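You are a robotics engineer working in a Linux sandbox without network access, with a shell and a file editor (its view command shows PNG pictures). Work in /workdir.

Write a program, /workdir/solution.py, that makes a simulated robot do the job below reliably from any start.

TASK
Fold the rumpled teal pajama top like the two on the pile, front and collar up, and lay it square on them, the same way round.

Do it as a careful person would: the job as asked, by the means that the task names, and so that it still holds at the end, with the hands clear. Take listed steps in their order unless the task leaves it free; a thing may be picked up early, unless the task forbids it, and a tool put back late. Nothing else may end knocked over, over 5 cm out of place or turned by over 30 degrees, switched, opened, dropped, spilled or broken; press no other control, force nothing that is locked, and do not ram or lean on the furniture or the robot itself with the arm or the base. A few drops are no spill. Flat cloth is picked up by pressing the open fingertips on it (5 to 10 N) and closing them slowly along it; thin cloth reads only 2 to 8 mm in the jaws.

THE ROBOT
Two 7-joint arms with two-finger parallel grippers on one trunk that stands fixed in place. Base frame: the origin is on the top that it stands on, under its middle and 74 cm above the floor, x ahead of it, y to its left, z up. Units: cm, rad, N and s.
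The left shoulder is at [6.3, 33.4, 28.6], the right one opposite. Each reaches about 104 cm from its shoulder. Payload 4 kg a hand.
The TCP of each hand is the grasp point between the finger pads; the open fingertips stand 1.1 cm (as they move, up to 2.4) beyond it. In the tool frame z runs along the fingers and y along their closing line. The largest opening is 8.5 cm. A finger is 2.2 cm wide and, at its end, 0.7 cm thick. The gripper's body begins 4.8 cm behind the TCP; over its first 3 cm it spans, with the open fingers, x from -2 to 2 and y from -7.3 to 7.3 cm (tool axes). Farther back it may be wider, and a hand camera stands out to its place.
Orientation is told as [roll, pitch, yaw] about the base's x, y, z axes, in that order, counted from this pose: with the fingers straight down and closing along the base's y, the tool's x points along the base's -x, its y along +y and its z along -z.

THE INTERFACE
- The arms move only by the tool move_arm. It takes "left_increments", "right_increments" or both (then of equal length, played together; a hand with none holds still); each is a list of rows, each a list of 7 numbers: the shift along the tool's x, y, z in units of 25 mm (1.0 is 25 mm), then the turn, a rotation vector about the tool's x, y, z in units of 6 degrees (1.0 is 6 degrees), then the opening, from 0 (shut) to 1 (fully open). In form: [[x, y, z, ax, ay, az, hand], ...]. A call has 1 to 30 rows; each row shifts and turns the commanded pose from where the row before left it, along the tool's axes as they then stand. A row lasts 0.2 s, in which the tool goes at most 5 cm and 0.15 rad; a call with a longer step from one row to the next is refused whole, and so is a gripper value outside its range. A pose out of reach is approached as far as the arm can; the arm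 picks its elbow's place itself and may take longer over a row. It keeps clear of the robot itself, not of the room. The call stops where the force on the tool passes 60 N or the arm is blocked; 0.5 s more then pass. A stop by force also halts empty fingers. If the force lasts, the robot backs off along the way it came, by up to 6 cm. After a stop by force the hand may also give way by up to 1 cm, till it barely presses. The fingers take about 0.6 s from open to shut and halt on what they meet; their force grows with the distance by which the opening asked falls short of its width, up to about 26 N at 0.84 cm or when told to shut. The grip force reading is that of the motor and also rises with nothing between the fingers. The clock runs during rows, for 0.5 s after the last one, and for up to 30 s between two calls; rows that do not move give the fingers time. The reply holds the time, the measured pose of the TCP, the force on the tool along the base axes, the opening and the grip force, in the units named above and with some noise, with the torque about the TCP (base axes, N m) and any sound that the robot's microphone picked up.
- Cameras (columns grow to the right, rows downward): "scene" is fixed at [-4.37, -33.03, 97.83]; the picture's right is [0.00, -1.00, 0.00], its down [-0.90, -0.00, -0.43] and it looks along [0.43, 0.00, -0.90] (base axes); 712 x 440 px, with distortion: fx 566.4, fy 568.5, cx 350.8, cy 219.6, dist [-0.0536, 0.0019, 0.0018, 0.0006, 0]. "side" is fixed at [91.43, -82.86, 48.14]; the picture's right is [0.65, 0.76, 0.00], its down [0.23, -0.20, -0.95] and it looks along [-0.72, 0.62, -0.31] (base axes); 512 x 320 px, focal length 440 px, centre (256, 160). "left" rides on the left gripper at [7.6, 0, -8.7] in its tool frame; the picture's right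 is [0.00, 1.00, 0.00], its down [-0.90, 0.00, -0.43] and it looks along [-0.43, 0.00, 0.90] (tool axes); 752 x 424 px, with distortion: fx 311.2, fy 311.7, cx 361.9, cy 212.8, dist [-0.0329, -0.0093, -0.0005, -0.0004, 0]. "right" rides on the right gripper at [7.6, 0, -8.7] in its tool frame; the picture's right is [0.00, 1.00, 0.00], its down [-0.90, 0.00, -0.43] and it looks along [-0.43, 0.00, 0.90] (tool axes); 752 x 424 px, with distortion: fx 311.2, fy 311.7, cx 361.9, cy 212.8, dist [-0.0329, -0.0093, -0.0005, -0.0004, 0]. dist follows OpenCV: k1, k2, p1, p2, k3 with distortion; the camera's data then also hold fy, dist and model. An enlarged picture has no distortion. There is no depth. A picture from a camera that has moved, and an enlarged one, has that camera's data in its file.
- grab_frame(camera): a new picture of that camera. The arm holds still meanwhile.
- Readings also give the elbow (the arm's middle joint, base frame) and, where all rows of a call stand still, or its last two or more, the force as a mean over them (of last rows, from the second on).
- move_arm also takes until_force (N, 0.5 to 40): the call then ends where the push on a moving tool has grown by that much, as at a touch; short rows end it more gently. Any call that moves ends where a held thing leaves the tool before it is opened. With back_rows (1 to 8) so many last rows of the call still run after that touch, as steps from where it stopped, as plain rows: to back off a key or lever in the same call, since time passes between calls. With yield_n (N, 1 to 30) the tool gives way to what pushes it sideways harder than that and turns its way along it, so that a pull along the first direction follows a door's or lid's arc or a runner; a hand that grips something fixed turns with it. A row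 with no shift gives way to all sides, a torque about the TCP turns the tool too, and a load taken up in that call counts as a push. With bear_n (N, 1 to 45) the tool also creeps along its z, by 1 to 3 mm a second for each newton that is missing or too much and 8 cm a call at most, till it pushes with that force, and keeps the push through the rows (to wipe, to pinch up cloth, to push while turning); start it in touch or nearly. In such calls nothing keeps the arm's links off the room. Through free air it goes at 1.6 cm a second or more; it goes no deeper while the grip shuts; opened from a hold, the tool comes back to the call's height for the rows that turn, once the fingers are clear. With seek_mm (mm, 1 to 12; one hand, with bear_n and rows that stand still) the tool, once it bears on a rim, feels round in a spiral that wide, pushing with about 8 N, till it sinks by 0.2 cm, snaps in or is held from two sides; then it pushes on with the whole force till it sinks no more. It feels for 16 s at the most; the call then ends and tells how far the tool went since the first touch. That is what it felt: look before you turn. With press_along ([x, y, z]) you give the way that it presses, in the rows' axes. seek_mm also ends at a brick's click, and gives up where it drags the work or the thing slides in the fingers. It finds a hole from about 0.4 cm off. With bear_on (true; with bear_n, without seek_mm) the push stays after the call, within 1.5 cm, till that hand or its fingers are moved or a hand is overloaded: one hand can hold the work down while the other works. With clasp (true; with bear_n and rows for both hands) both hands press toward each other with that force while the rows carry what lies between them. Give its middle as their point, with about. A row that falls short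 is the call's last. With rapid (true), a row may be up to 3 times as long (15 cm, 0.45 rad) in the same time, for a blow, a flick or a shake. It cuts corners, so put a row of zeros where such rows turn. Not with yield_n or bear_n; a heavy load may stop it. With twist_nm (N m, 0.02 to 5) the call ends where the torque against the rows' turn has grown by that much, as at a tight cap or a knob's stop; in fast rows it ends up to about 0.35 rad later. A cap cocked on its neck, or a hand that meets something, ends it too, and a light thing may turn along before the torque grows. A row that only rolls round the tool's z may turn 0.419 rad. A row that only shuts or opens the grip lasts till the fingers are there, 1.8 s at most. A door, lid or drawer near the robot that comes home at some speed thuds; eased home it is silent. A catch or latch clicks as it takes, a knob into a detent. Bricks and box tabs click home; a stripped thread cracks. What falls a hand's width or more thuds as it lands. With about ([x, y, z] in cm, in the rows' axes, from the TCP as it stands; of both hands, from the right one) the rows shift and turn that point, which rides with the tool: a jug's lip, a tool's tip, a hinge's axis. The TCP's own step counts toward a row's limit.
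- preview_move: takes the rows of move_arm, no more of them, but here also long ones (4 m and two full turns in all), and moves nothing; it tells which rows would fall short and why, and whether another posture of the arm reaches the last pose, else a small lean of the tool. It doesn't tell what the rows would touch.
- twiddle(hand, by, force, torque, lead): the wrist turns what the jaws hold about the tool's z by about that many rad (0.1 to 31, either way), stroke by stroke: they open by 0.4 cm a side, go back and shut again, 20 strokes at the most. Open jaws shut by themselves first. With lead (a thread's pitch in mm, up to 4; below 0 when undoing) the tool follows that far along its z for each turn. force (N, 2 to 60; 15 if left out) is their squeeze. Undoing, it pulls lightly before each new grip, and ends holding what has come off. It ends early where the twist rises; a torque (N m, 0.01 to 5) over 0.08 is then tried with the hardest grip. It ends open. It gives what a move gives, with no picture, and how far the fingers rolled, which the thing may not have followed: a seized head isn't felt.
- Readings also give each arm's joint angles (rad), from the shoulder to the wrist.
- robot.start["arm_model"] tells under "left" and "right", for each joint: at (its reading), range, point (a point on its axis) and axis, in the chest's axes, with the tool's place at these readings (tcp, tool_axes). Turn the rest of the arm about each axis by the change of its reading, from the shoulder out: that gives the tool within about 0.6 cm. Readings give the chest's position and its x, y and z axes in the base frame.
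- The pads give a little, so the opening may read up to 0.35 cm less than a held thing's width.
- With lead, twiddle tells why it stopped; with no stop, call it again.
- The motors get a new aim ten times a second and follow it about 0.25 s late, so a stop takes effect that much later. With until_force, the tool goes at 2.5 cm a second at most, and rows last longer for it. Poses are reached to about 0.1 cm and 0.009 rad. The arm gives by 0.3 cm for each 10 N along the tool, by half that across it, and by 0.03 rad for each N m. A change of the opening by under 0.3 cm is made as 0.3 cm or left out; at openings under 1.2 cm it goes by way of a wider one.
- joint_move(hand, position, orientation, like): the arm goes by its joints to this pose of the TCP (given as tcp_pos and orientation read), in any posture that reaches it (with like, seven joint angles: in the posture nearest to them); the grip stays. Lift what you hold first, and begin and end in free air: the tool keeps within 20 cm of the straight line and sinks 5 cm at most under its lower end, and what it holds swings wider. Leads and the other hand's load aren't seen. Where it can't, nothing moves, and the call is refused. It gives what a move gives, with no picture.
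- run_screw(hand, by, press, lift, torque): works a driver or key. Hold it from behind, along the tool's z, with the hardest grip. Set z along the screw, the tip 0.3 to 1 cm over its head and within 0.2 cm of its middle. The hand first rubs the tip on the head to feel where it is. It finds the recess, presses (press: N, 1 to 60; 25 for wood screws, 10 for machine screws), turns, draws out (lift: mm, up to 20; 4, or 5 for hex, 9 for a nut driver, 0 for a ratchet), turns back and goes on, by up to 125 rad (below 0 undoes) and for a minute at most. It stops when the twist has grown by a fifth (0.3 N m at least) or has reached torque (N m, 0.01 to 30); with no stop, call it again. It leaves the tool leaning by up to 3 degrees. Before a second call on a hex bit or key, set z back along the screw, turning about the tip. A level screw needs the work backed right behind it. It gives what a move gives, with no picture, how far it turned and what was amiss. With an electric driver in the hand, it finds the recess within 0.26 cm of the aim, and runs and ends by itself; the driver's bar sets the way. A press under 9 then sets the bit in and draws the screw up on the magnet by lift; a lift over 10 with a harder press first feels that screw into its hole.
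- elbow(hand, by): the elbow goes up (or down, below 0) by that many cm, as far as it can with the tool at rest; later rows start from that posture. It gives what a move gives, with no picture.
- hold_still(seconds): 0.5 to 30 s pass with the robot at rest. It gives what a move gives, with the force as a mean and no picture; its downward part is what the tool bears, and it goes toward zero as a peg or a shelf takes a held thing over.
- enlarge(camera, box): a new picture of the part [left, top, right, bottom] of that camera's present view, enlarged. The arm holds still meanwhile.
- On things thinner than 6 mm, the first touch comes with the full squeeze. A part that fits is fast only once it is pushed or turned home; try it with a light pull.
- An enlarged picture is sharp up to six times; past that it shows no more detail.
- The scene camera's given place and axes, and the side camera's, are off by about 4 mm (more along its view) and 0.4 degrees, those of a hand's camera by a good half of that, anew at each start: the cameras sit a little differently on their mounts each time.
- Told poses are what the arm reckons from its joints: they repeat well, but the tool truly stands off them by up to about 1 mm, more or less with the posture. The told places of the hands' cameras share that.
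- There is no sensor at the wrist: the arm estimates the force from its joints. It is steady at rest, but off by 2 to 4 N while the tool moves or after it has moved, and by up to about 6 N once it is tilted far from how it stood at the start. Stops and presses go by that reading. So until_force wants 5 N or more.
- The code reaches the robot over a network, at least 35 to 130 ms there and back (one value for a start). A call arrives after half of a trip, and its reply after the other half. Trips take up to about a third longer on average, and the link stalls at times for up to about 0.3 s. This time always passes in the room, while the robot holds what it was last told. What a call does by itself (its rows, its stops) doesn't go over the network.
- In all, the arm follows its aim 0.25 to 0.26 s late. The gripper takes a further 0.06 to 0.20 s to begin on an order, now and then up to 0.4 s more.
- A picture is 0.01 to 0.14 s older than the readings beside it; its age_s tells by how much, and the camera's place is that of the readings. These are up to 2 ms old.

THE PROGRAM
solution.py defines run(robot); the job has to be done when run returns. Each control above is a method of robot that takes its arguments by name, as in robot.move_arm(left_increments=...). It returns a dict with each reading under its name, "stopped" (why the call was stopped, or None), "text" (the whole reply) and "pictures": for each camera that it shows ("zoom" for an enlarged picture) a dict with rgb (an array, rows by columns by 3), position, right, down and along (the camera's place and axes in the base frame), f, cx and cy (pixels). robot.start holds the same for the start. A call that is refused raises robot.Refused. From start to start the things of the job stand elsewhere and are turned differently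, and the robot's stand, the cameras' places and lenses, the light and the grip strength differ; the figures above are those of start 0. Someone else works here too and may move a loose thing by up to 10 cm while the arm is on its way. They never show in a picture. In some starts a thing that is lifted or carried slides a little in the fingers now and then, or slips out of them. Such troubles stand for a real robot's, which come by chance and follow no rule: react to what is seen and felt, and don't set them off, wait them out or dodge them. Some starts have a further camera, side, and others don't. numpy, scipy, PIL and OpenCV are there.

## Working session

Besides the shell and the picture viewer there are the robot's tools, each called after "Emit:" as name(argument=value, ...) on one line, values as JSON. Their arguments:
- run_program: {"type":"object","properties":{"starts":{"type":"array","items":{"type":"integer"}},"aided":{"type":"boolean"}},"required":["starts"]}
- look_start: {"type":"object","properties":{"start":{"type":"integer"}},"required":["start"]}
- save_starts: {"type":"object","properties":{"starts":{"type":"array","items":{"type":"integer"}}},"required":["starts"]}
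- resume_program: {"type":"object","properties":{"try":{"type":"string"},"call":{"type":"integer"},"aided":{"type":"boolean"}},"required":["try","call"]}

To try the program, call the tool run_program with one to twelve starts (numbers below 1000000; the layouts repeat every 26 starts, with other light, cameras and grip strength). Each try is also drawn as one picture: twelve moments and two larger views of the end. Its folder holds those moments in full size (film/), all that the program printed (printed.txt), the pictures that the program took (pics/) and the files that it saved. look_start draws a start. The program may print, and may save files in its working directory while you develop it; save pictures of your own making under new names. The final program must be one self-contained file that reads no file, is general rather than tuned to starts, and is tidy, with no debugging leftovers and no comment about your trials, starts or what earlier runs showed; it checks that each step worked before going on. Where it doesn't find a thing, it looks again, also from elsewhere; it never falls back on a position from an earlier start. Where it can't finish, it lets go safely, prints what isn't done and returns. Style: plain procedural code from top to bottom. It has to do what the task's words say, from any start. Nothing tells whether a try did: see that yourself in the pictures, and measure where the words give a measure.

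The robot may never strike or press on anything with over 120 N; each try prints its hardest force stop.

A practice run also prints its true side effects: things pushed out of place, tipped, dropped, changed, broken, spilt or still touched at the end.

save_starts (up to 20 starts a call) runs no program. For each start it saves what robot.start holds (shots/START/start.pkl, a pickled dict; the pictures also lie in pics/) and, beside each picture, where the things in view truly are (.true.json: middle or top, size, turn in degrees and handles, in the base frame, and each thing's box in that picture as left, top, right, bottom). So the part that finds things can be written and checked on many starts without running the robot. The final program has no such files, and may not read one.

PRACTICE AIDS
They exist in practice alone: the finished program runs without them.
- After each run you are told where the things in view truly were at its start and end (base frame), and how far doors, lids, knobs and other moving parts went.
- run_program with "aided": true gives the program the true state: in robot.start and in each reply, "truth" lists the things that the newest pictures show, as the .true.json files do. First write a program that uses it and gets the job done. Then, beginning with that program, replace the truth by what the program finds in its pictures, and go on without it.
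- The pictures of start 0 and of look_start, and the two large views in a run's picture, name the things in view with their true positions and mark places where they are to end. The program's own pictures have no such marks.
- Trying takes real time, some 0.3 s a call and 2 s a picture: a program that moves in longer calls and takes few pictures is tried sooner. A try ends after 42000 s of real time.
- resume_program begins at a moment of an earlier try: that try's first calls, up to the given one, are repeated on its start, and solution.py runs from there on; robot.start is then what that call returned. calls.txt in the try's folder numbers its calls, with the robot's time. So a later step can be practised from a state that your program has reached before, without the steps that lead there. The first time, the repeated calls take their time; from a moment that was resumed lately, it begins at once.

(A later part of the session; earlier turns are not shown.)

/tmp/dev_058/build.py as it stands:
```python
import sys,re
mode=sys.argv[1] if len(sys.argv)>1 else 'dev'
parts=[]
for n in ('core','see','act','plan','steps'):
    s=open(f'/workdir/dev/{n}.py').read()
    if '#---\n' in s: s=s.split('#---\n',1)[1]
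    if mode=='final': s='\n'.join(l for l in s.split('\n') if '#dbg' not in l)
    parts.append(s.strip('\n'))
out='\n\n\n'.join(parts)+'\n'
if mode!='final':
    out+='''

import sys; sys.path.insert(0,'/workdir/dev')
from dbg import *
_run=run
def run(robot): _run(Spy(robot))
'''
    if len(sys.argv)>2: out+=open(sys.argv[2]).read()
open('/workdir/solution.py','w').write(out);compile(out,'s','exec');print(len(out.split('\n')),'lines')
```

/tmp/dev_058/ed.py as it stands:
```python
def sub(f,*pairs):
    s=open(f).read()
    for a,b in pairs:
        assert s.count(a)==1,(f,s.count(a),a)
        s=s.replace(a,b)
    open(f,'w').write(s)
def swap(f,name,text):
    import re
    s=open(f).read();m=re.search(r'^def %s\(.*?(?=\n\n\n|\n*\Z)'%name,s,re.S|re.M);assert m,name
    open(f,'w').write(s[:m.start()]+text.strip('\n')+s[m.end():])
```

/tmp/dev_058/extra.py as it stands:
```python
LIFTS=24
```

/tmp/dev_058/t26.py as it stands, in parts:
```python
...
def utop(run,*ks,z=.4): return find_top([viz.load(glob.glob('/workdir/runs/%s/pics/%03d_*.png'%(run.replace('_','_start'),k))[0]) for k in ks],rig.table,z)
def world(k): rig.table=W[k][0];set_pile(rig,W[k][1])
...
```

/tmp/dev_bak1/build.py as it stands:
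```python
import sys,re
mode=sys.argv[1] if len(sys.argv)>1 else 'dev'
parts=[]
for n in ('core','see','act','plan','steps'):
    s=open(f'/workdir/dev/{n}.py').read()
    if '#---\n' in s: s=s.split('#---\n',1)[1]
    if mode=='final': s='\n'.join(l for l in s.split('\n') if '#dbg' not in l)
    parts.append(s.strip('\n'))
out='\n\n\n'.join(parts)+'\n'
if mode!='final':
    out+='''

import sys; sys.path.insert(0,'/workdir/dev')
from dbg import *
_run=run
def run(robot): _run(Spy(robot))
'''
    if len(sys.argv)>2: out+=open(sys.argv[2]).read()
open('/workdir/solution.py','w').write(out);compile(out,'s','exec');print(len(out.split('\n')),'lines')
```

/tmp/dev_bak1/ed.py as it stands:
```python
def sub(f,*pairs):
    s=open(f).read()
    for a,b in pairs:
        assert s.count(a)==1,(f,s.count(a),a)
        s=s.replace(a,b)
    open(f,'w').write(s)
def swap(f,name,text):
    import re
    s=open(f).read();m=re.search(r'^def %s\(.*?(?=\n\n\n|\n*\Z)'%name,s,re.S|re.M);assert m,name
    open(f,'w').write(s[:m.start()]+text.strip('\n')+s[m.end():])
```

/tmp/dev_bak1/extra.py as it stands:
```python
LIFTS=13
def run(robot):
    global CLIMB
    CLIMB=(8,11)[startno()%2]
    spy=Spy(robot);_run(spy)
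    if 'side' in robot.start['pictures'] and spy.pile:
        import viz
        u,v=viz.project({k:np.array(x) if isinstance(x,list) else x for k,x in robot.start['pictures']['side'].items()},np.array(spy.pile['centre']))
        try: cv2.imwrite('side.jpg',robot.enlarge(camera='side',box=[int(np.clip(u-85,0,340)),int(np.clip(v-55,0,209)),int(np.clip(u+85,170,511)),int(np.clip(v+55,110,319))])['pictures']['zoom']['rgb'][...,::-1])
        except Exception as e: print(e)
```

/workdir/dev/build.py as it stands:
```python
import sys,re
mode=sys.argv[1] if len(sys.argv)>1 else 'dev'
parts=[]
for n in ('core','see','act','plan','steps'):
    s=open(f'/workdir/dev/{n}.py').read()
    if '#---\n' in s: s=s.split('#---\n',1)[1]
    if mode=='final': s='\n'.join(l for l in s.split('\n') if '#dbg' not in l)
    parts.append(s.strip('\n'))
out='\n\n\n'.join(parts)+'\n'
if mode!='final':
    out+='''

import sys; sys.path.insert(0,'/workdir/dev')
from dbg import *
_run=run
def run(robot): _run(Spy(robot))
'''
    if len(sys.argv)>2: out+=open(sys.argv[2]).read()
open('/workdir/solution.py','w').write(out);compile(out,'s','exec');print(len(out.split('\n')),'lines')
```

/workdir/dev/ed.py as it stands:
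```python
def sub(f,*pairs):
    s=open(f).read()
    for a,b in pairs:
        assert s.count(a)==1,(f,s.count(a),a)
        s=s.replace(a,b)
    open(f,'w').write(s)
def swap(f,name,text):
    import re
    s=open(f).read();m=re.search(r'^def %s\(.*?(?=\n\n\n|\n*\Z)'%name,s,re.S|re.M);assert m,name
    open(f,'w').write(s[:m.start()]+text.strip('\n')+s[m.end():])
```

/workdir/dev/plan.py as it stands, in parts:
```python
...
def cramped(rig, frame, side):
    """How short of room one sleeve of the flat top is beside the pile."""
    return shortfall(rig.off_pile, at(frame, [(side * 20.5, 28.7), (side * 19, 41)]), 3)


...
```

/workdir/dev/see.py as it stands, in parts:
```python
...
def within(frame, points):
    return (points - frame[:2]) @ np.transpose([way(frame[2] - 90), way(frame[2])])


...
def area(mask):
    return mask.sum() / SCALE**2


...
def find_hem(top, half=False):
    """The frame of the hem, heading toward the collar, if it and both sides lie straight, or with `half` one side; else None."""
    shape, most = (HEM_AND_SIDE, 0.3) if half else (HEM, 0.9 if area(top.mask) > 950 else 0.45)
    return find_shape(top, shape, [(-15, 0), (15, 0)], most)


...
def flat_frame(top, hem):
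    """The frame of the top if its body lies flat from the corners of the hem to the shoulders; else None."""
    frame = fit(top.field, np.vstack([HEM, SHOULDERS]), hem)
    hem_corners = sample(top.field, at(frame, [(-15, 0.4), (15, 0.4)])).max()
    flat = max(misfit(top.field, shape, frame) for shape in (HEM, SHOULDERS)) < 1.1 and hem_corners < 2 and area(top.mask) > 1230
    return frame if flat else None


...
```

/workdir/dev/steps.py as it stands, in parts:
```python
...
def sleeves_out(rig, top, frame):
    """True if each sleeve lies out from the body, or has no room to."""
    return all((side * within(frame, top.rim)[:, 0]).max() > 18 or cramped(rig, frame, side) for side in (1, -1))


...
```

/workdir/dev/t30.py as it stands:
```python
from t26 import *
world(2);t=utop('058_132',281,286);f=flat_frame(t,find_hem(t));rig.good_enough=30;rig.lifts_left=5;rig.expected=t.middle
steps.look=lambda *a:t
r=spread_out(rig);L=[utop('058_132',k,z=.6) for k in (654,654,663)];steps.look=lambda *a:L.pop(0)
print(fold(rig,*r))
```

```bash
cd /workdir/dev; cat core.py act.py
```

```text
from functools import lru_cache
from itertools import combinations, permutations
from types import SimpleNamespace

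import cv2
import numpy as np
from numpy.linalg import norm
from scipy import ndimage
from scipy.optimize import least_squares
from scipy.spatial.transform import Rotation

HANDS = ("left", "right")
OTHER = {"left": "right", "right": "left"}
SHOULDER = {"left": np.array([6.0, 33.0, 28.6]), "right": np.array([6.0, -33.0, 28.6])}
FEET = (np.zeros(2), SHOULDER["left"][:2], SHOULDER["right"][:2])
BRACKET, MAST_SLOPE = np.array([5.0, 0.0, 10.0]), np.array([-0.23, 0.0])
UPPER_ARM, FOREARM, HAND, TIP = 42.1, 31.4, 33.3, 2.33
CAMERA_AT, CAMERA_TILT = np.array([7.6, 0.0, -8.7 - TIP]), 25.5
DOWN = np.diag([-1.0, 1.0, -1.0])
OPEN, HOVER = 8.5, 11


def unit(v):
    return np.asarray(v, float) / max(norm(v), 1e-9)


def way(degrees):
    return np.stack([np.cos(np.radians(degrees)), np.sin(np.radians(degrees))], -1)


def angle(v):
    return np.degrees(np.arctan2(v[..., 1], v[..., 0]))


def nearest(a, reference, period=180):
    return (a - reference + period / 2) % period - period / 2 + reference


def bearing(hand, p):
    return angle(np.asarray(p[:2]) - SHOULDER[hand][:2])


def tool_axes(pose):
    lean = Rotation.from_rotvec([pose[6], -pose[5], 0], degrees=True)
    return (lean * Rotation.from_euler("z", pose[3], degrees=True)).as_matrix() @ DOWN


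def tcp(pose):
    return pose[:3] - TIP * tool_axes(pose)[:, 2]


def read_pose(reply, hand, gap, yaw=None):
    axes = Rotation.from_euler("xyz", reply[hand + "_orientation"]).as_matrix() @ DOWN
    tip = np.array(reply[hand + "_tcp_pos"]) + TIP * axes[:, 2]
    lean = unit(axes[:2, 2]) * np.degrees(np.arccos(np.clip(-axes[2, 2], -1, 1)))
    upright = Rotation.from_rotvec([lean[1], -lean[0], 0], degrees=True).as_matrix().T @ axes @ DOWN
    if yaw is None:
        roll = np.degrees(reply[hand + "_joint angles"][6])
        yaw = bearing(hand, tip) + 180 + (roll if hand == "right" else -roll)
    return np.array([*tip, nearest(angle(upright[:, 0]), yaw, 360), gap, *lean])


def arm_shape(hand, point, leans):
    """For each lean: how far the arm is past its limits, and points along its links."""
    size = np.radians(norm(leans, axis=1))[:, None]
    axis = np.hstack([np.radians(leans) * np.sinc(size / np.pi), -np.cos(size)])
    wrist = point[..., :3] - HAND * axis
    arm = wrist - SHOULDER[hand]
    span, out = norm(arm, axis=1), norm(arm[:, :2], axis=1) + 1e-6
    d = np.clip(span, 20, 73)
    rise = np.arctan2(out, arm[:, 2]) - np.arccos((d * d + UPPER_ARM**2 - FOREARM**2) / (2 * d * UPPER_ARM))
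    elbow = SHOULDER[hand] + UPPER_ARM * np.column_stack([arm[:, :2] * (np.sin(rise) / out)[:, None], np.cos(rise)])
    bend = np.degrees(np.arccos(np.clip(np.sum((wrist - elbow) * axis, 1) / norm(wrist - elbow, axis=1), -1, 1)))
    links = [elbow + (SHOULDER[hand] - elbow) * t for t in (0.67, 0.33)] + [elbow + (wrist - elbow) * t for t in (0, 0.33, 0.67, 1)]
    links = np.stack(links + [point[..., :3] - axis * t for t in (23, 13)], 1)
    mast = norm(links[..., :2] - (links[..., 2:] - BRACKET[2]) * MAST_SLOPE, axis=2).min(1)
    feet = np.minimum(*(norm(links[:, -3:, :2] - SHOULDER[h][:2], axis=2).min(1) for h in HANDS))
    tip = np.minimum(*(norm(point[..., :2] - SHOULDER[h][:2], axis=-1) for h in HANDS))
    excess = [26.5 - span, span - 70.5, 11 - out, (bend - 106) / 3, (abs(angle(arm)) - 165) / 3, 0 * span]
    excess += [11 - mast, 9 - norm(links[:, -1] - BRACKET, axis=1), 14 - feet, 10.5 - tip + 0 * span]
    if point.shape[-1] > 4:
        ahead = np.append(way(point[3]), 0)
        camera = point[:3] + CAMERA_AT[2] * axis - CAMERA_AT[0] * (ahead - axis * (axis @ ahead)[:, None])
        excess += [10.5 - norm(camera[:, :2] - SHOULDER[h][:2], axis=1) for h in HANDS]
    return np.maximum.reduce(excess), links


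LEANS = np.array([[0, 0]] + [r * way(a) for r in range(5, 70, 5) for a in range(0, 360, 15)], float)


def choose_leans(points, before=None, level=False):
    """Leans that keep the arms within their limits and apart; and a cost, mostly the cm still amiss."""
    options, cost, links = {}, {}, {}
    for hand, point in points.items():
        options[hand] = np.outer(np.arange(-60, 61, 3.0), way(point[3])) if level else LEANS
        excess, links[hand] = arm_shape(hand, point, options[hand])
        if level:
            links[hand] = np.hstack([links[hand], arm_shape(hand, point[:3] + [0, 0, HOVER], options[hand])[1]])
        cost[hand] = np.sum(options[hand] ** 2, 1) / 400 + 5 * excess
        if before:
            cost[hand] += np.sum((options[hand] - before[hand]) ** 2, 1) / 400
    if len(points) == 1:
        best = np.argmin(cost[hand])
        return {hand: options[hand][best]}, cost[hand][best] / 5
    few = {hand: np.argsort(cost[hand])[:80] for hand in HANDS}
    a, b = (links[hand][few[hand]].reshape(-1, 3) for hand in HANDS)
    apart = np.sqrt(np.maximum(np.sum(a * a, 1)[:, None] + np.sum(b * b, 1) - 2 * a @ b.T, 0))
    count = links["left"].shape[1]
    crowd = np.maximum(18 - apart.reshape(len(few["left"]), count, -1, count).min((1, 3)), 0)
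    total = cost["left"][few["left"], None] + cost["right"][few["right"]] + 2 * crowd
    i, j = np.unravel_index(np.argmin(total), total.shape)
    best = {"left": few["left"][i], "right": few["right"][j]}
    return {h: options[h][best[h]] for h in HANDS}, total[i, j] / 5


def play(rig, poses):
    """Takes the hands through their lists of poses together. True if they got to the end."""
    goals = [dict(zip(poses, goal)) for goal in zip(*poses.values())]
    for _ in range(10):
        now = {hand: rig.pose[hand] for hand in poses}
        rows = {hand: [] for hand in poses}
        for _ in range(30):
            change = {hand: goals[0][hand] - now[hand] for hand in poses}
            parts = 1 + int(max(max(norm(c[:3]) / 4.5 + norm(c[5:]) / 90, (abs(c[3]) + norm(c[5:])) / 8) for c in change.values()))
            for hand in poses:
                pose, axes = now[hand] + change[hand] / parts, tool_axes(now[hand])
                shift = axes.T @ (tcp(pose) - tcp(now[hand])) / 2.5
                spin = Rotation.from_matrix(axes.T @ tool_axes(pose)).as_rotvec(degrees=True) / 6
                rows[hand].append([*shift.tolist(), *spin.tolist(), float(np.clip(pose[4] / OPEN, 0, 1))])
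                now[hand] = pose
            goals = goals[1:] if parts == 1 else goals
            if not goals:
                break
        rig.reply = rig.robot.move_arm(**{hand + "_increments": rows[hand] for hand in poses})
        real = {hand: read_pose(rig.reply, hand, now[hand][4], now[hand][3]) for hand in poses}
        if rig.reply["stopped"]:
            rig.pose.update({hand: shifted(real[hand], gap=0 if holds(rig, hand) else rig.reply[hand + "_finger_gap"]) for hand in poses})
            return False
        short = max(norm(real[hand][:3] - now[hand][:3]) for hand in poses) > 1.5
        rig.pose.update(real if short or "out of reach" in rig.reply["text"] else now)
        if not goals:
            return not short
    return False


def holds(rig, hand):
    return 0.06 < rig.reply[hand + "_finger_gap"] < 1.8 and rig.reply[hand + "_grasp_force"] > 1.5


def glide(rig, paths):
    """Moves along lists of points [x, y, z, yaw, gap], with the leans that the arms need."""
    now = {hand: rig.pose[hand] for hand in paths}
    poses = {hand: [] for hand in paths}
    for k in range(len(next(iter(paths.values())))):
        start = {hand: now[hand][:5] for hand in paths}
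        n = int(max(norm(paths[hand][k][:3] - start[hand][:3]) for hand in paths) / 13) + 1
        for i in range(1, n + 1):
            points = {hand: start[hand] + (paths[hand][k] - start[hand]) * i / n for hand in paths}
            leans, _ = choose_leans(points, {hand: now[hand][5:] for hand in paths})
            for hand in paths:
                now[hand] = np.array([*points[hand], *leans[hand]])
                now[hand][3] = np.clip(now[hand][3], *(bearing(hand, now[hand]) + [25, 335]))
                poses[hand].append(now[hand])
    return play(rig, poses)


def shifted(pose, shift=(0, 0), rise=0.0, gap=None):
    return pose + [shift[0], shift[1], rise, 0, 0 if gap is None else gap - pose[4], 0, 0]


def finger_yaw(hand, p, inward, turn=0):
    """The yaw that closes the fingers along `inward` and leaves the wrist room for a later turn."""
    return nearest(angle(inward) + 90, bearing(hand, p) + 180 - turn / 2)


def view_pose(hand, target, height):
    """The pose from which the hand's camera has the target clear of the fingers, from as nearly above as it can."""
    out = way(bearing(hand, target))
    best = None
    for slant in np.arange(-24, 56, 2.0):
        pose = np.array([0, 0, 0, angle(out) + 180, OPEN, *(out * (slant - 11 + CAMERA_TILT))])
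        pose[:3] = [*(target - out * height * np.tan(np.radians(slant))), height] - tool_axes(pose) @ CAMERA_AT
        cost = abs(slant) + 20 * arm_shape(hand, pose, pose[None, 5:])[0][0]
        if best is None or cost < best[0]:
            best = cost, pose
    return best[1]


def by_joints(rig, hand, pose):
    """Takes an empty hand to a pose by its joints, which also brings the elbow back up. False if there is no way."""
    side = 1 if hand == "right" else -1
    turn = bearing(hand, pose)
    like = [side * np.radians(turn), 0.3, 0, 1.5, 0, 1.0, side * np.radians(nearest(pose[3] - turn - 180, 0, 360))]
    orientation = Rotation.from_matrix(tool_axes(pose) @ DOWN).as_euler("xyz")
    try:
        rig.reply = rig.robot.joint_move(hand=hand, position=tcp(pose).tolist(), orientation=orientation.tolist(), like=[float(q) for q in like])
    except rig.robot.Refused:
        return False
    rig.pose[hand] = np.array([*pose[:3], nearest(pose[3], turn + 180, 360), rig.pose[hand][4], *pose[5:]])
    if rig.reply["stopped"]:
        rig.pose[hand] = read_pose(rig.reply, hand, rig.pose[hand][4])
    return not rig.reply["stopped"]


def tucked(hand, toward):
    """A pose close to the shoulder, in which the arm can turn past the mast and the other arm."""
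    turn = np.clip(bearing(hand, toward), -160, 160)
    return np.array([*(SHOULDER[hand][:2] + 19 * way(turn)), 32, turn + 180, OPEN, 0, 0])


def swing(rig, hand, pose):
    """Takes an empty hand to a pose, if need be by drawing the arm in first or from beside. False if there is no way."""
    beside = shifted(pose, 14 * unit(pose[:2] - rig.pose[OTHER[hand]][:2]), 5)
    for detour in ([], [tucked(hand, rig.pose[hand]), tucked(hand, pose)]):
        for stop in detour:
            by_joints(rig, hand, stop)
        if by_joints(rig, hand, pose):
            return True
        if by_joints(rig, hand, beside):
            break
    return play(rig, {hand: [pose]})


def note(rig, *a):  #dbg
    rig.robot.say(">>", *[np.round(x, 2) if isinstance(x, (float, np.ndarray)) else x for x in a])  #dbg
from see import *
#---
AHEAD, BEHIND = ((45, 58), (-5, 66), (-45, 42)), ((120, 30), (-140, 30))


def park(rig, hand, work):
    """Takes an idle hand out to its side, away from where the work is."""
    side = 1 if hand == "left" else -1
    out = way(side * np.clip(side * bearing(hand, work) + 80, 50, 115))
    pose = np.array([*(SHOULDER[hand][:2] + 38 * out), 32, angle(out) + 180, OPEN, *(15 * out)])
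    if norm(rig.pose[hand][:2] - pose[:2]) > 12:
        swing(rig, hand, pose)


def picture_from(rig, hand, pose):
    swing(rig, hand, pose)
    play(rig, {hand: [shifted(rig.pose[hand], gap=OPEN)] * 2})
    return rig.robot.grab_frame(camera=hand)["pictures"][hand]


def survey(rig, spots):
    """Pictures by both hands of spots (outward bearing, distance) round their shoulders."""
    def view(hand, out, away):
        return view_pose(hand, SHOULDER[hand][:2] + away * way(out if hand == "left" else -out), 52)
    for hand in sorted(HANDS, key=lambda h: -abs(rig.pose[h][1])):
        swing(rig, hand, view(hand, *AHEAD[0]))
    pictures = []
    for hand in HANDS:
        pictures += [picture_from(rig, hand, view(hand, *spot)) for spot in spots]
        swing(rig, hand, view(hand, *AHEAD[0]))
    return pictures


def snap(rig, target, height=55):
    """A picture of a place from above, by the hand that sees it best."""
    def cost(hand):
        pose = poses[hand]
        hidden = robot_shadow(pose[:3] + tool_axes(pose) @ CAMERA_AT, 0)[norm(GRID - target, axis=2) < 10].mean()
        return 20 * arm_shape(hand, pose, pose[None, 5:])[0][0] + 100 * hidden + abs(norm(target - SHOULDER[hand][:2]) - 48)
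    poses = {hand: view_pose(hand, target, height) for hand in HANDS}
    hand = min(HANDS, key=cost)
    park(rig, OTHER[hand], target)
    return picture_from(rig, hand, poses[hand])


def look(rig, target, z=0.4, height=55):
    """Finds the top near a place, looking again wherever it runs out of sight."""
    pictures = []
    for _ in range(3):
        pictures.append(snap(rig, target, height))
        top = find_top(pictures, rig.table, z)
        if top is None or len(top.cut) < 3:
            break
        point = top.cut[np.argmax(norm(top.cut - top.middle, axis=1))]
        target = point + 4 * unit(point - top.middle)
    return top


def support(rig, points):
    """The height of what lies under the points: the pile's if any of them is on it or at its edge."""
    return PILE_TOP if sample(rig.off_pile, np.reshape(points, (-1, 2))).min() < 0.8 else 0.0


def shut(rig, poses):
    """Plays the poses that shut the fingers, then eases off the cloth while they are slow to close on a thick bundle."""
    done = play(rig, poses)
    for _ in range(4):
        if done and max(rig.reply[hand + "_finger_gap"] for hand in poses) > 1.2:
            done = play(rig, {hand: [shifted(rig.pose[hand], rise=0.15)] * 2 for hand in poses})
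    return done


def pinch(rig, grips, depth, turns, thickness=0):
    """Takes up the cloth at grips (point, direction). True if every hand then holds at least that thickness of it.

    With a depth, one finger presses that far inside an edge and the other sweeps the edge up. Without, both close on the point."""
    gap = max(3, depth + 0.6) if depth else 3 + rig.misses % 3
    lead = gap / 2 if depth else 0.5
    points = {}
    for hand, (point, into) in grips.items():
        middle = point + into * (max(depth, 0.25) - lead)
        z = support(rig, at([*middle, angle(into)], line(box(2.2, gap + 1.4)))) + 0.12 - 0.1 * min(rig.misses, 2)
        points[hand] = np.array([*middle, z, finger_yaw(hand, point, into, turns[hand]), gap])
    leans, _ = choose_leans(points, level=True)
    drawn_back = 5.67 - np.sqrt(5.7**2 - (gap / 2 - 0.5) ** 2)
    poses = {}
    for hand, point in points.items():
        poses[hand] = shifted(np.array([*point, *leans[hand]]), rise=1.1 * np.sin(np.radians(norm(leans[hand]))) - drawn_back)
        if OTHER[hand] not in grips:
            park(rig, OTHER[hand], point)
    order = sorted(grips, key=lambda h: norm(rig.pose[h][:2] - poses[h][:2]))
    down = {h: [shifted(poses[h], rise=rise) for rise in (6.5, 1.6, 0.7, 0)] for h in grips}
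    closing = {h: [shifted(poses[h], grips[h][1] * lead * part, drawn_back * part, left)
                   for part, left in ((0.3, 0.45 * gap), (1, 0))] for h in grips}
    if all(swing(rig, hand, shifted(poses[hand], rise=HOVER)) for hand in order):
        if play(rig, down) and shut(rig, closing) and all(holds(rig, h) and rig.reply[h + "_finger_gap"] > thickness for h in grips):
            rig.misses, rig.missed = 0, []
            return True
        note(rig, "MISS", [rig.reply[h + "_finger_gap"] for h in grips])  #dbg
        let_go(rig, grips)
    note(rig, "FAILED PINCH")  #dbg
    rig.misses += 1
    rig.missed += [point for point, _ in grips.values()]
    return False


def bite(rig, depth):
    """How far inside an edge to pinch: deeper after a miss."""
    return depth + rig.misses % 3


def part_hands(rig):
    """Takes the empty hands apart where they stand close, so that either arm is free to swing."""
    between = rig.pose["left"][:3] - rig.pose["right"][:3]
    if norm(between) < 24:
        options = [{h: shifted(rig.pose[h], 10 * way(angle(between) + turn), 8)[:5] for h, turn in zip(HANDS, (a, b + 180))}
                   for a in range(-90, 91, 45) for b in range(-90, 91, 45)]
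        best = min(options, key=lambda points: choose_leans(points)[1] - norm(points["left"][:2] - points["right"][:2]) / 10)
        glide(rig, {hand: [best[hand]] for hand in HANDS})


def let_go(rig, hands):
    play(rig, {h: [shifted(rig.pose[h], rise=rise, gap=3.5) for rise in (0.3, 0.6, 4, HOVER)] for h in hands})
    part_hands(rig)


def carry(rig, paths, onward, sweep=3.5):
    """Takes the held cloth along the paths, then opens and strokes the loose end flat. False if that was cut short."""
    release = ((0.3, 0, 1.5), (1, 0, 2.5), (1 + sweep / 2, 0, 2.5), (1 + sweep, 0.2, 2.5), (1 + 1.3 * sweep, 4, 3.5), (1 + 1.3 * sweep, HOVER, 4.5))
    ends = {h: [paths[h][-1] + [*(onward[h] * s), rise, 0, gap] for s, rise, gap in release] for h in paths}
    if glide(rig, {h: list(paths[h]) + ends[h] for h in paths}):
        part_hands(rig)
        return True
    note(rig, "CUT SHORT", [holds(rig, h) for h in paths])  #dbg
    if any(holds(rig, hand) for hand in paths):
        goals = {h: paths[h][-1] if rig.pose[h][2] > 20 else rig.pose[h] for h in paths}
        glide(rig, {h: [np.array([*goal[:2], 3 + support(rig, goal[:2]), goal[3], 0])] for h, goal in goals.items()})
    let_go(rig, paths)
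    return False
```

```bash
cd /workdir/dev; cat see.py
```

```text
from core import *
from scipy import ndimage
from scipy.optimize import least_squares
#---
SCALE, ORIGIN = 3, np.array([-60.0, -110.0])
GRID = np.stack(np.mgrid[0:540, 0:660], -1) / SCALE + ORIGIN
PILE_TOP, FOLDED, NECK_RISE = 4.2, (18.9, 22.9), 1.0


def at(frame, points):
    """Base coordinates of points [across, along] of a frame [x, y, heading]."""
    frame, points = np.asarray(frame, float), np.asarray(points, float)
    return frame[..., :2] + points[..., :1] * way(frame[..., 2] - 90) + points[..., 1:] * way(frame[..., 2])


def within(frame, points):
    return (points - frame[:2]) @ np.transpose([way(frame[2] - 90), way(frame[2])])


def line(corners, step=1.0):
    corners = np.asarray(corners, float)
    legs = [np.linspace(a, b, int(norm(b - a) / step) + 2)[:-1] for a, b in zip(corners, corners[1:])]
    return np.vstack(legs + [corners[-1:]])


def box(width, length):
    return np.array([[-1, -1], [1, -1], [1, 1], [-1, 1], [-1, -1]]) * [width / 2, length / 2]


def sample(field, points):
    return ndimage.map_coordinates(field, np.moveaxis((points - ORIGIN) * SCALE, -1, 0), order=1, mode="nearest")


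def paint(corners):
    cells = np.round((corners - ORIGIN)[:, ::-1] * SCALE * 8).astype(np.int32)
    return cv2.fillPoly(np.zeros(GRID.shape[:2], np.uint8), [cells], 1, shift=3) > 0


def distance(mask):
    """How far each cell is outside the mask, in cm; below zero inside it."""
    outside, inside = (cv2.distanceTransform(m.astype(np.uint8), cv2.DIST_L2, 5) for m in (~mask, mask))
    return np.clip(np.where(mask, 0.5 - inside, outside - 0.5) / SCALE, -300, 300)


def grow(mask, cm):
    return distance(mask) < cm


def blur(field, cm):
    return cv2.GaussianBlur(field.astype(np.float32), (0, 0), cm * SCALE)


def largest(mask):
    labels, count = ndimage.label(mask)
    return ndimage.binary_fill_holes(labels == np.argmax(np.bincount(labels[mask]))) if count else mask


def area(mask):
    return mask.sum() / SCALE**2


def outline(mask):
    contours, _ = cv2.findContours(mask.astype(np.uint8), cv2.RETR_EXTERNAL, cv2.CHAIN_APPROX_NONE)
    return max(contours, key=len)[:, 0, ::-1] / SCALE + ORIGIN


def overhead(picture, z):
    """A hand's picture redrawn from above for things at height z, and how steeply it sees each cell (0: not at all)."""
    ray = np.dstack([GRID, np.full(GRID.shape[:2], z)]) - picture["position"]
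    depth = np.maximum(ray @ picture["along"], 1)
    x, y = ray @ picture["right"] / depth, ray @ picture["down"] / depth
    k1, k2, p1, p2, k3 = picture.get("dist", np.zeros(5))
    r = x * x + y * y
    bend = 1 + r * (k1 + r * (k2 + r * k3))
    u = picture["cx"] + picture["f"] * (x * bend + 2 * p1 * x * y + p2 * (r + 2 * x * x))
    v = picture["cy"] + picture.get("fy", picture["f"]) * (y * bend + 2 * p2 * x * y + p1 * (r + 2 * y * y))
    rows, columns = picture["rgb"].shape[:2]
    past_fingers = y < np.interp(abs(x), [0.29, 0.31, 0.47, 0.7], [0.6, 0.12, 0.12, 0.4])
    seen = past_fingers & (r < 2) & (u > 2) & (u < columns - 3) & (v > 2) & (v < rows - 3)
    seen &= ~robot_shadow(picture["position"], z)
    rgb = cv2.remap(picture["rgb"], u.astype(np.float32), v.astype(np.float32), cv2.INTER_LINEAR)
    return np.log(rgb.astype(np.float32) + 4), seen * -ray[..., 2] / norm(ray, axis=2)


def robot_shadow(eye, z):
    """The cells at height z that the robot's mast or the feet of its arms hide from the eye."""
    parts = [((0, 0, 0), (0, 0, 5), 5.2), ((-8.5, 0, 10), (6.5, 0, 10), 3.6), ((0, 0, 10), (*(80 * MAST_SLOPE), 90), 2.6)]
    parts += [((*foot, 0), (*foot, 90), 5) for foot in FEET[1:]]
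    shadow = np.zeros(GRID.shape[:2], np.uint8)
    for start, end, radius in parts:
        for point in line([start, end]):
            if point[2] < eye[2] - 8:
                scale = SCALE * (eye[2] - z) / (eye[2] - point[2])
                row, column = SCALE * (eye[:2] - ORIGIN) + scale * (point[:2] - eye[:2])
                cv2.circle(shadow, (round(column), round(row)), round(scale * radius), 1, -1)
    return shadow > 0


def is_teal(colour):
    red, green, blue = np.moveaxis(colour, -1, 0)
    return (green > red + 0.1) & (blue > red) & (green > blue - 0.25) & (green > 3.2)


def best_run(values):
    total = np.concatenate([[0], np.cumsum(values)])
    last = np.argmax(total - np.minimum.accumulate(total))
    return slice(last - np.argmin(total[last::-1]), last)


def find_table(pictures):
    """The rectangle that best holds the smooth, wood-coloured cells."""
    light, seen = [], []
    for picture in pictures:
        colour, steep = overhead(picture, 0)
        red, blue = blur(colour[..., 0] - colour[..., 1], 0.5), blur(colour[..., 2] - colour[..., 1], 0.5)
        gx, gy = np.gradient(blur(colour[..., 1], 0.4), 1 / SCALE)
        xx, xy, yy = blur(gx * gx, 1), blur(gx * gy, 1), blur(gy * gy, 1)
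        mottle = (xx + yy - np.hypot(xx - yy, 2 * xy)) / 2
        glare = colour[..., 1] > 5.5
        wood = (mottle < 0.028**2) & (red > -0.02) & (red < 0.45) & ((blue < -0.06) | glare) & (blue > -0.8) & (steep > 0.55)
        light.append(np.where(wood, colour[..., 1], 0))
        cloth = grow(blur(is_teal(colour) & (red < -0.25), 2) > 0.6, 4)
        seen.append((steep > 0.55) & ~cloth)
    light = np.array(light)
    votes = np.sum(np.where(light > np.percentile(light[light > 0], 70) - 0.42, 1.5, -1) * seen, 0)
    votes = np.clip(2 * votes[::3, ::3], -1, 1.5).ravel()
    best = None
    for heading in range(90):
        frame = np.array([0, 0, heading])
        cells = np.histogram2d(*within(frame, GRID[::3, ::3].reshape(-1, 2)).T, 340, [[-170, 170]] * 2, weights=votes)[0]
        along = slice(170, 200)
        for _ in range(3):
            across = best_run(cells[:, along].sum(1))
            along = best_run(cells[across].sum(0))
        if best is None or cells[across, along].sum() > best[0]:
            a, b = [across.start - 170, across.stop - 170], [along.start - 170, along.stop - 170]
            best = cells[across, along].sum(), at(frame, [[a[i], b[j]] for i, j in ((0, 0), (1, 0), (1, 1), (0, 1))])
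    return grow(paint(best[1]), 0.5)


def fit(field, shape, guess):
    """The frame that lays the shape's points best on the zero line of a distance field."""
    return least_squares(lambda frame: sample(field, at(frame, shape)), guess, loss="cauchy", f_scale=0.8, x_scale=[1, 1, 4]).x


def misfit(field, shape, frame):
    return np.minimum(abs(sample(field, at(frame, shape))), 4).mean()


PILE_EDGE = line([(0, 9.7), (4.8, 10.5), (8.8, 8.7), (8.3, -10.8), (-8.3, -10.8), (-8.8, 8.7), (-4.8, 10.5), (0, 9.7)])


def redness(pictures, table):
    """How much redder than the wood each cell on the table is at the pile's height."""
    total, views = np.zeros((2, *table.shape))
    for picture in pictures:
        colour, steep = overhead(picture, PILE_TOP - 0.4)
        red, seen = blur(colour @ [1, -0.6, -0.25], 0.3), (steep > 0.55) & table
        wood = red[seen & (colour[..., 0] > colour[..., 2])]
        if len(wood) > 3000:
            total, views = total + seen * np.maximum(red - np.median(wood), -0.08), views + seen
    return total / np.maximum(views, 1)


def likeliest_pile(red, frames, width):
    """The frame at which the pile's outline and print stand out most from what is beside them, and whether they do so plainly."""
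    inside, outside = (sample(red, at(frames[:, None], PILE_EDGE * scale)) for scale in (1 - width, 1 + width))
    chest, whale = (sample(red, at(frames[:, None], line([(-3, b), (3, b)]))).mean(1) for b in (4.7, -4.7))
    best = np.argmax(np.tanh((inside - outside) / 0.1).mean(1) + 0.2 * np.tanh((chest - whale) / 0.1))
    return frames[best], np.mean(inside[best] > outside[best] + 0.015) > 0.85 and chest[best] > whale[best] + 0.04


def spot_pile(pictures, table, ruled_out):
    frames = np.array([[*cell, heading] for cell in GRID[::8, ::8][~ruled_out[::8, ::8]] for heading in range(0, 360, 15)])
    return likeliest_pile(redness(pictures, table), frames, 0.25)[0][:2]


def find_pile(picture, table, near):
    """The frame of the pile's upper top, heading toward its collar; None if it isn't plainly there."""
    red, frame = redness([picture], table), np.array([*near, 0])
    for step, turn, width in ((1.7, 12, 0.2), (0.4, 1, 0.1), (0.1, 0.2, 0.05)):
        frame, plain = likeliest_pile(red, frame + np.mgrid[-7:8, -7:8, -15:15].reshape(3, -1).T * [step, step, turn], width)
    return frame if plain else None


def find_top(pictures, table, z):
    """The teal top's outline and print, and the points at which it runs out of sight; None if it isn't seen."""
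    colour, steep = overhead(pictures[0], z)
    for picture in pictures[1:]:
        other, steeper = overhead(picture, z)
        colour, steep = np.where((steeper > steep)[..., None], other, colour), np.maximum(steep, steeper)
    teal = (blur(is_teal(colour), 0.3) > 0.5) & (steep > 0.5) & grow(table, 3)
    core = largest(teal & (colour[..., 1] > colour[..., 0] + 0.25) & table)
    if area(core) < 60:
        return None
    near = ndimage.binary_propagation(core, mask=grow(teal, 1.2))
    mask = largest(~grow(~grow(teal & near, 1.2), 1.2))
    white = (steep > 0.5) & ~teal & (colour[..., 0] > np.median(colour[core][:, 0]) + 0.35)
    rim = outline(mask)
    unseen = distance(steep <= 0.5)
    cut = rim[sample(unseen, rim) < 1]
    field = np.where((unseen < 1) & ~mask, 0, distance(mask))
    return SimpleNamespace(mask=mask, field=field, rim=rim, middle=GRID[mask].mean(0), white=white.astype(float), cut=cut, picture=pictures[0])


def inward(top, point, radius=4.0):
    """The way from a point of the outline into the cloth, and how much of the circle round it is cloth."""
    ring = np.array([r * way(a) for r in np.linspace(1, radius, 6) for a in range(0, 360, 10)])
    inside = sample(top.field, point + ring) < 0
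    return unit(ring[inside].sum(0)), inside.mean()


def edge_along(top, start, direction):
    """Where a line from inside the cloth leaves it."""
    points = start + np.outer(np.arange(0, 40, 0.1), direction)
    return points[np.argmax(sample(top.field, points) >= 0)]


def fit_box(top, guess, size):
    """The frame and the size of the rectangle that fits the outline."""
    shape = line(box(1, 1), 0.05)
    found = least_squares(lambda v: sample(top.field, at(v, shape * v[3:])), [*guess, *size],
                          loss="cauchy", f_scale=0.6, x_scale=[1, 1, 4, 1, 1]).x
    return found[:3], found[3:]


WHALE = range(25, 29)
HEM = line([(-15.9, 20), (-15.4, 0), (15.4, 0), (15.9, 20)])
HEM_AND_SIDE = line([(15.8, 12), (15.4, 0), (-14, 0)])
SLEEVE_AND_COLLAR = line([(18.5, 24.5), (20.5, 24.2), (25.3, 32.6), (14, 38.4), (5.3, 42.5), (0, 41.3), (-5.3, 41.8), (-9, 39.5)])
SHOULDERS = line([(-14, 38.2), (-5.3, 42.5), (0, 41.4), (5.3, 42.5), (14, 38.2)])
COLLAR = SHOULDERS[abs(SHOULDERS[:, 0]) < 7.5]
SLEEVE_TOP = line([(13, 38.7), (18, 36.3)], 0.25)


def corners(top):
    return cv2.approxPolyDP(cv2.convexHull(top.rim.astype(np.float32)), 0.8, True)[:, 0].astype(float)


def find_shape(top, shape, anchors, most):
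    """The frame that lays the shape or its mirror image on the outline, by two of its corners, with a misfit under `most`; else None."""
    seen, found = distance(top.mask), None
    for mirror in np.array([(1, 1), (-1, 1)]):
        a, b = anchors * mirror
        for p, q in permutations(corners(top), 2):
            heading = angle(q - p) - angle(b - a) + 90
            frame = np.array([*((p + q) / 2 - at([0, 0, heading], (a + b) / 2)), heading])
            if abs(norm(q - p) - norm(b - a)) < 6 and 9 < within(frame, top.middle)[1] < 35:
                frame = fit(top.field, shape * mirror, frame)
                error, (across, along) = misfit(seen, shape * mirror, frame), within(frame, top.rim).T
                if error < most and along.min() > -2.5 and abs(across[along < 4]).max(initial=0) < 19:
                    most, found = error, frame
    return found


def find_hem(top, half=False):
    """The frame of the hem, heading toward the collar, if it and both sides lie straight, or with `half` one side; else None."""
    shape, most = (HEM_AND_SIDE, 0.3) if half else (HEM, 0.9 if area(top.mask) > 950 else 0.45)
    return find_shape(top, shape, [(-15, 0), (15, 0)], most)


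def find_chest(top):
    """The top's frame if its collar and one sleeve lie flat; else None."""
    return find_shape(top, SLEEVE_AND_COLLAR, [(25.3, 32.6), (5.3, 42.5)], 0.36)


def shows_print(top, frame, along):
    return sample(top.white, at(frame, [(a, b) for a in range(-4, 5) for b in along])).mean() > 0.3


def flat_frame(top, hem):
    """The frame of the top if its body lies flat from the corners of the hem to the shoulders; else None."""
    frame = fit(top.field, np.vstack([HEM, SHOULDERS]), hem)
    hem_corners = sample(top.field, at(frame, [(-15, 0.4), (15, 0.4)])).max()
    flat = max(misfit(top.field, shape, frame) for shape in (HEM, SHOULDERS)) < 1.1 and hem_corners < 2 and area(top.mask) > 1230
    return frame if flat else None


def cuff_likeness(top, point):
    """Near 1 where a corner is one end of a straight edge as long as a cuff, with both its ends square; else 0."""
    best = 0
    for other in corners(top):
        if 6 < norm(other - point) < 11:
            middle, half = (point + other) / 2, norm(other - point) / 2 + 0.9
            frame = [*middle, nearest(angle(other - point) + 90, angle(top.middle - middle))]
            shape = np.array([(-half, 1.6), (half, 1.6), (-half / 2, 0), (0, 0), (half / 2, 0)])
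            best = max(best, 1 - abs(sample(top.field, at(frame, shape))).max() / 1.3)
    return best
```

```bash
cd /workdir/dev; cat fixed.py useq.py; python3 fixed.py 3 480 45 15 5 058_132 165 259 281 305 654 663; cat > /tmp/t.py <<'E'
from t26 import *
world(2)
for ks in ((165,),(259,),(281,286),(305,)):
    t=utop('058_132',*ks);h=find_hem(t);f=flat_frame(t,h) if h is not None else None
    if f is None: print(ks,'not flat');continue
    w=within(f,t.rim)[:,0];print(ks,f,w.min(),w.max(),[cramped(rig,f,s) for s in (-1,1)],area(t.mask))
E
PYTHONPATH=. python3 /tmp/t.py
```

```text
import sys,glob
from viz import *
# usage: fixed.py ncols size half x y run_start pic... : pictures of a run from above, about a fixed place
n=int(sys.argv[1]);W=int(sys.argv[2]);H=float(sys.argv[3]);mid=np.array(sys.argv[4:6],float);ims=[]
for a in sys.argv[6:]:
    if '_' in a: d='/workdir/runs/'+a.replace('_','_start');continue
    f=glob.glob(d+'/pics/%03d_*.png'%int(a))[0];c=load(f);s=W/(2*H)
    X,Y=np.meshgrid(mid[0]+H-np.arange(W)/s,mid[1]+H-np.arange(W)/s,indexing='ij');u,v=project(c,np.stack([X,Y,0*X+.4],-1))
    im=cv2.remap(c['rgb'],u.astype('f4'),v.astype('f4'),cv2.INTER_LINEAR);cv2.putText(im,'#'+a,(3,13),0,.5,(255,0,0),1);ims.append(im)
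save('/tmp/a.jpg',grid(ims,n))
import sys,glob,re
from viz import *
from steps import is_teal,largest
# usage: useq.py ncols size half run_start [first last] : the teal thing in each hand picture of an unlogged run
n=int(sys.argv[1]);W=int(sys.argv[2]);H=float(sys.argv[3]);d='/workdir/runs/'+sys.argv[4].replace('_','_start');ims=[]
lo,hi=(int(a) for a in (sys.argv[5:7] or (25,9999)))
for f in sorted(glob.glob(d+'/pics/*.png'),key=lambda f:int(f.split('/')[-1].split('_')[0])):
    k=int(f.split('/')[-1].split('_')[0])
    if not lo<=k<=hi or 'scene' in f or 'side' in f: continue
    c=load(f);t=top(c,-60,120,-110,110,1);col=np.log(t.astype('f4')+4);m=largest(is_teal(col)&(col[...,1]>col[...,0]+.25))
    if m.sum()<20: continue
    i,j=np.argwhere(m).mean(0);mid=np.array([120-i,110-j]);s=W/(2*H)
    X,Y=np.meshgrid(mid[0]+H-np.arange(W)/s,mid[1]+H-np.arange(W)/s,indexing='ij');u,v=project(c,np.stack([X,Y,0*X+.4],-1))
    im=cv2.remap(c['rgb'],u.astype('f4'),v.astype('f4'),cv2.INTER_LINEAR);cv2.putText(im,'#%d%s %d,%d'%(k,f.split('_')[-1][0],*mid),(3,13),0,.42,(255,0,0),1);ims.append(im)
save('/tmp/a.jpg',grid(ims,n))Traceback (most recent call last):
  File "/tmp/t.py", line 1, in <module>
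    from t26 import *
  File "/workdir/dev/t26.py", line 1, in <module>
    from mock import *
  File "/workdir/dev/mock.py", line 2, in <module>
    import steps
  File "/workdir/dev/steps.py", line 1, in <module>
    from plan import *
  File "/workdir/dev/plan.py", line 1, in <module>
    from act import *
  File "/workdir/dev/act.py", line 1, in <module>
    from see import *
  File "/workdir/dev/see.py", line 1, in <module>
    from core import *
  File "/workdir/dev/core.py", line 5, in <module>
    import cv2
ModuleNotFoundError: No module named 'cv2'
```

View /tmp/a.jpg

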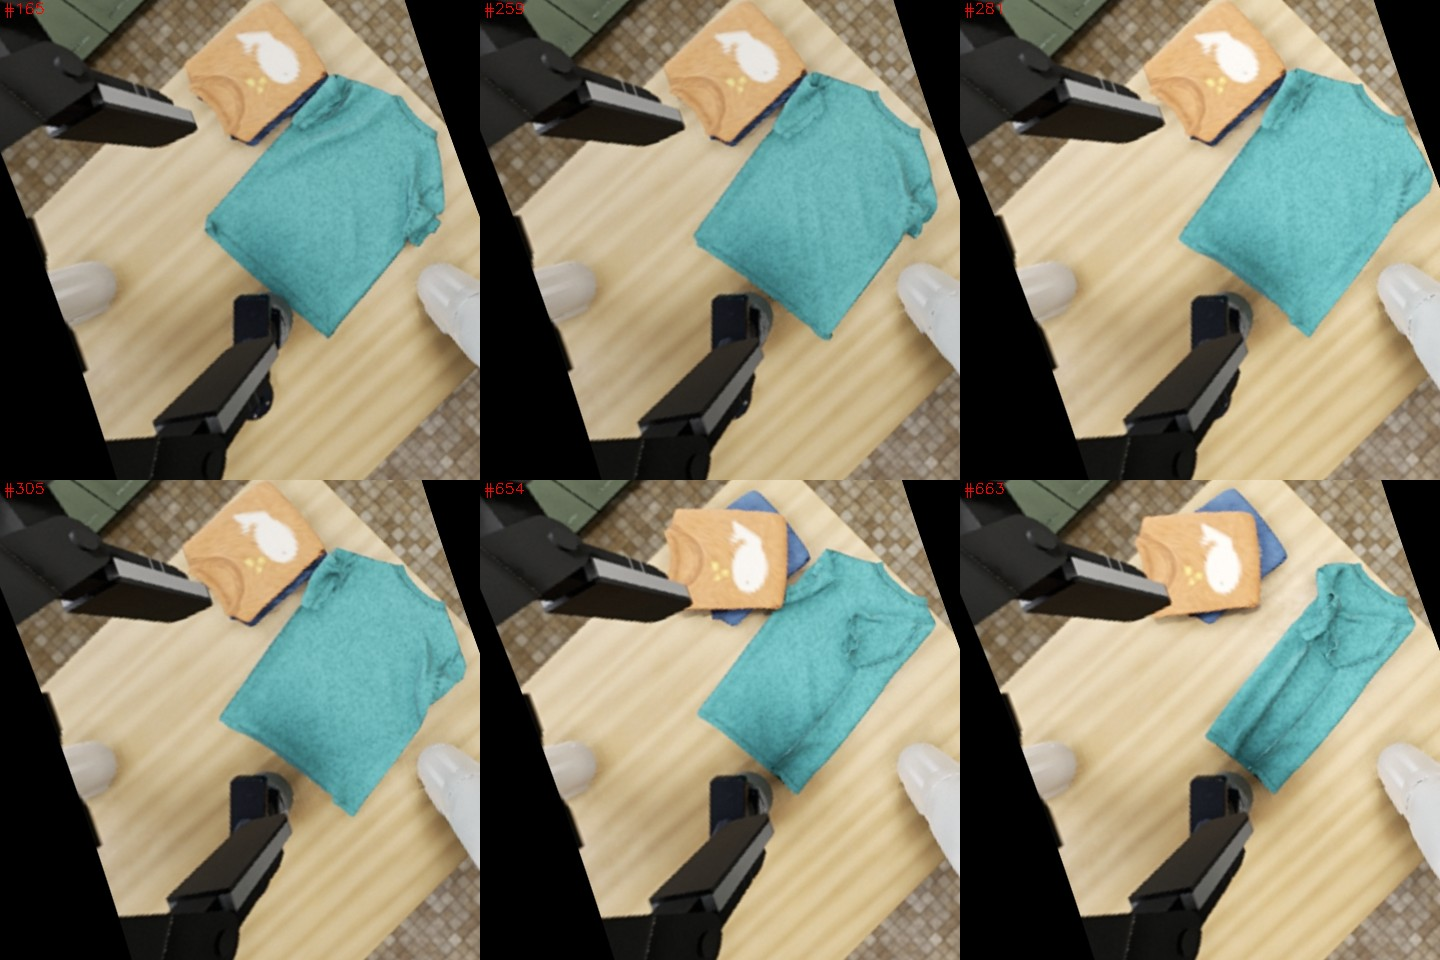

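```bash
cd /workdir/dev; echo $PYTHONPATH; PYTHONPATH=.:$PYTHONPATH python3 /tmp/t.py
```

```text
(165,) [  7.1   0.7 -40.3] -16.31018888040398 18.256641874906315 [np.float32(7.769659), np.float32(0.0)] 1308.2222222222222
(259,) [  6.   -2.2 -36.6] -16.98632642517872 18.125570786087508 [np.float32(6.732342), np.float32(0.0)] 1317.7777777777778
(281, 286) [  6.8  -3.5 -36.3] -17.303052975093316 16.747351588221868 [np.float32(6.3636637), np.float32(0.0)] 1300.4444444444443
(305,) [  6.8  -3.7 -36.7] -17.6838163608324 16.723430770113882 [np.float32(6.0631104), np.float32(0.0)] 1296.2222222222222
```

```bash
cd /workdir/dev; cat > /tmp/e.py <<'E'
from ed import *
sub('steps.py',('''    """True if each sleeve lies out from the body, or has no room to."""
    return all((side * within(frame, top.rim)[:, 0]).max() > 18 or cramped(rig, frame, side) for side in (1, -1))
''','''    """True if both sleeves lie out from the body, or the pile leaves no room to bring them out."""
    across = within(frame, top.rim)[:, 0]
    return min(across.max(), -across.min()) > 18 or any(cramped(rig, frame, side) for side in (1, -1))
'''))
E
PYTHONPATH=.:$PYTHONPATH python3 /tmp/e.py; time python3 t30.py
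```

```text
>> STATE mid [ 23.4 -15.6] 0.5 area 1300.44 hem [  6.7  -3.5 -36.6] misfit 0.19737725 0.32841524 reach -17.46 16.6 cramped 6.235513 0.0 print False flat True True
>> chest [  6.7  -3.5 -36.6] hem [  6.7  -3.5 -36.6]
>> side 1 13.1 2.2 14.4 33.0 -0.0
>> FOLDED mid [ 25.4 -13.3] 0.6 [1] [  7.1  -2.8 -38.4] [ 0.4 -0.1  0.1  0.2 -0.3] [-0.1 -0.   0. ]
>> FOLDED mid [ 25.4 -13.3] 0.6 [1] [  7.1  -2.8 -38.4] [ 0.4 -0.1  0.1  0.2 -0.2] [-0.1 -0.   0. ]
>> side -1 13.3 2.2 11.65 33.0 0.0
>> FOLDED mid [ 23.6 -16. ] 0.6 [1, -1] [  6.9  -2.8 -38.7] [ 0.1 -0.2 -0.  -0.2 -0.7] [ 1.9 -0.3 -0.3 -0.1 -0.3]
>> cross 12
[ 21.4 -14.4 141.3]
real	0m3.307s
user	0m4.394s
sys	0m0.149s
```

```bash
cd /workdir/dev; echo "LIFTS=36" > extra.py; python3 build.py dev extra.py
```

```text
1369 lines
```

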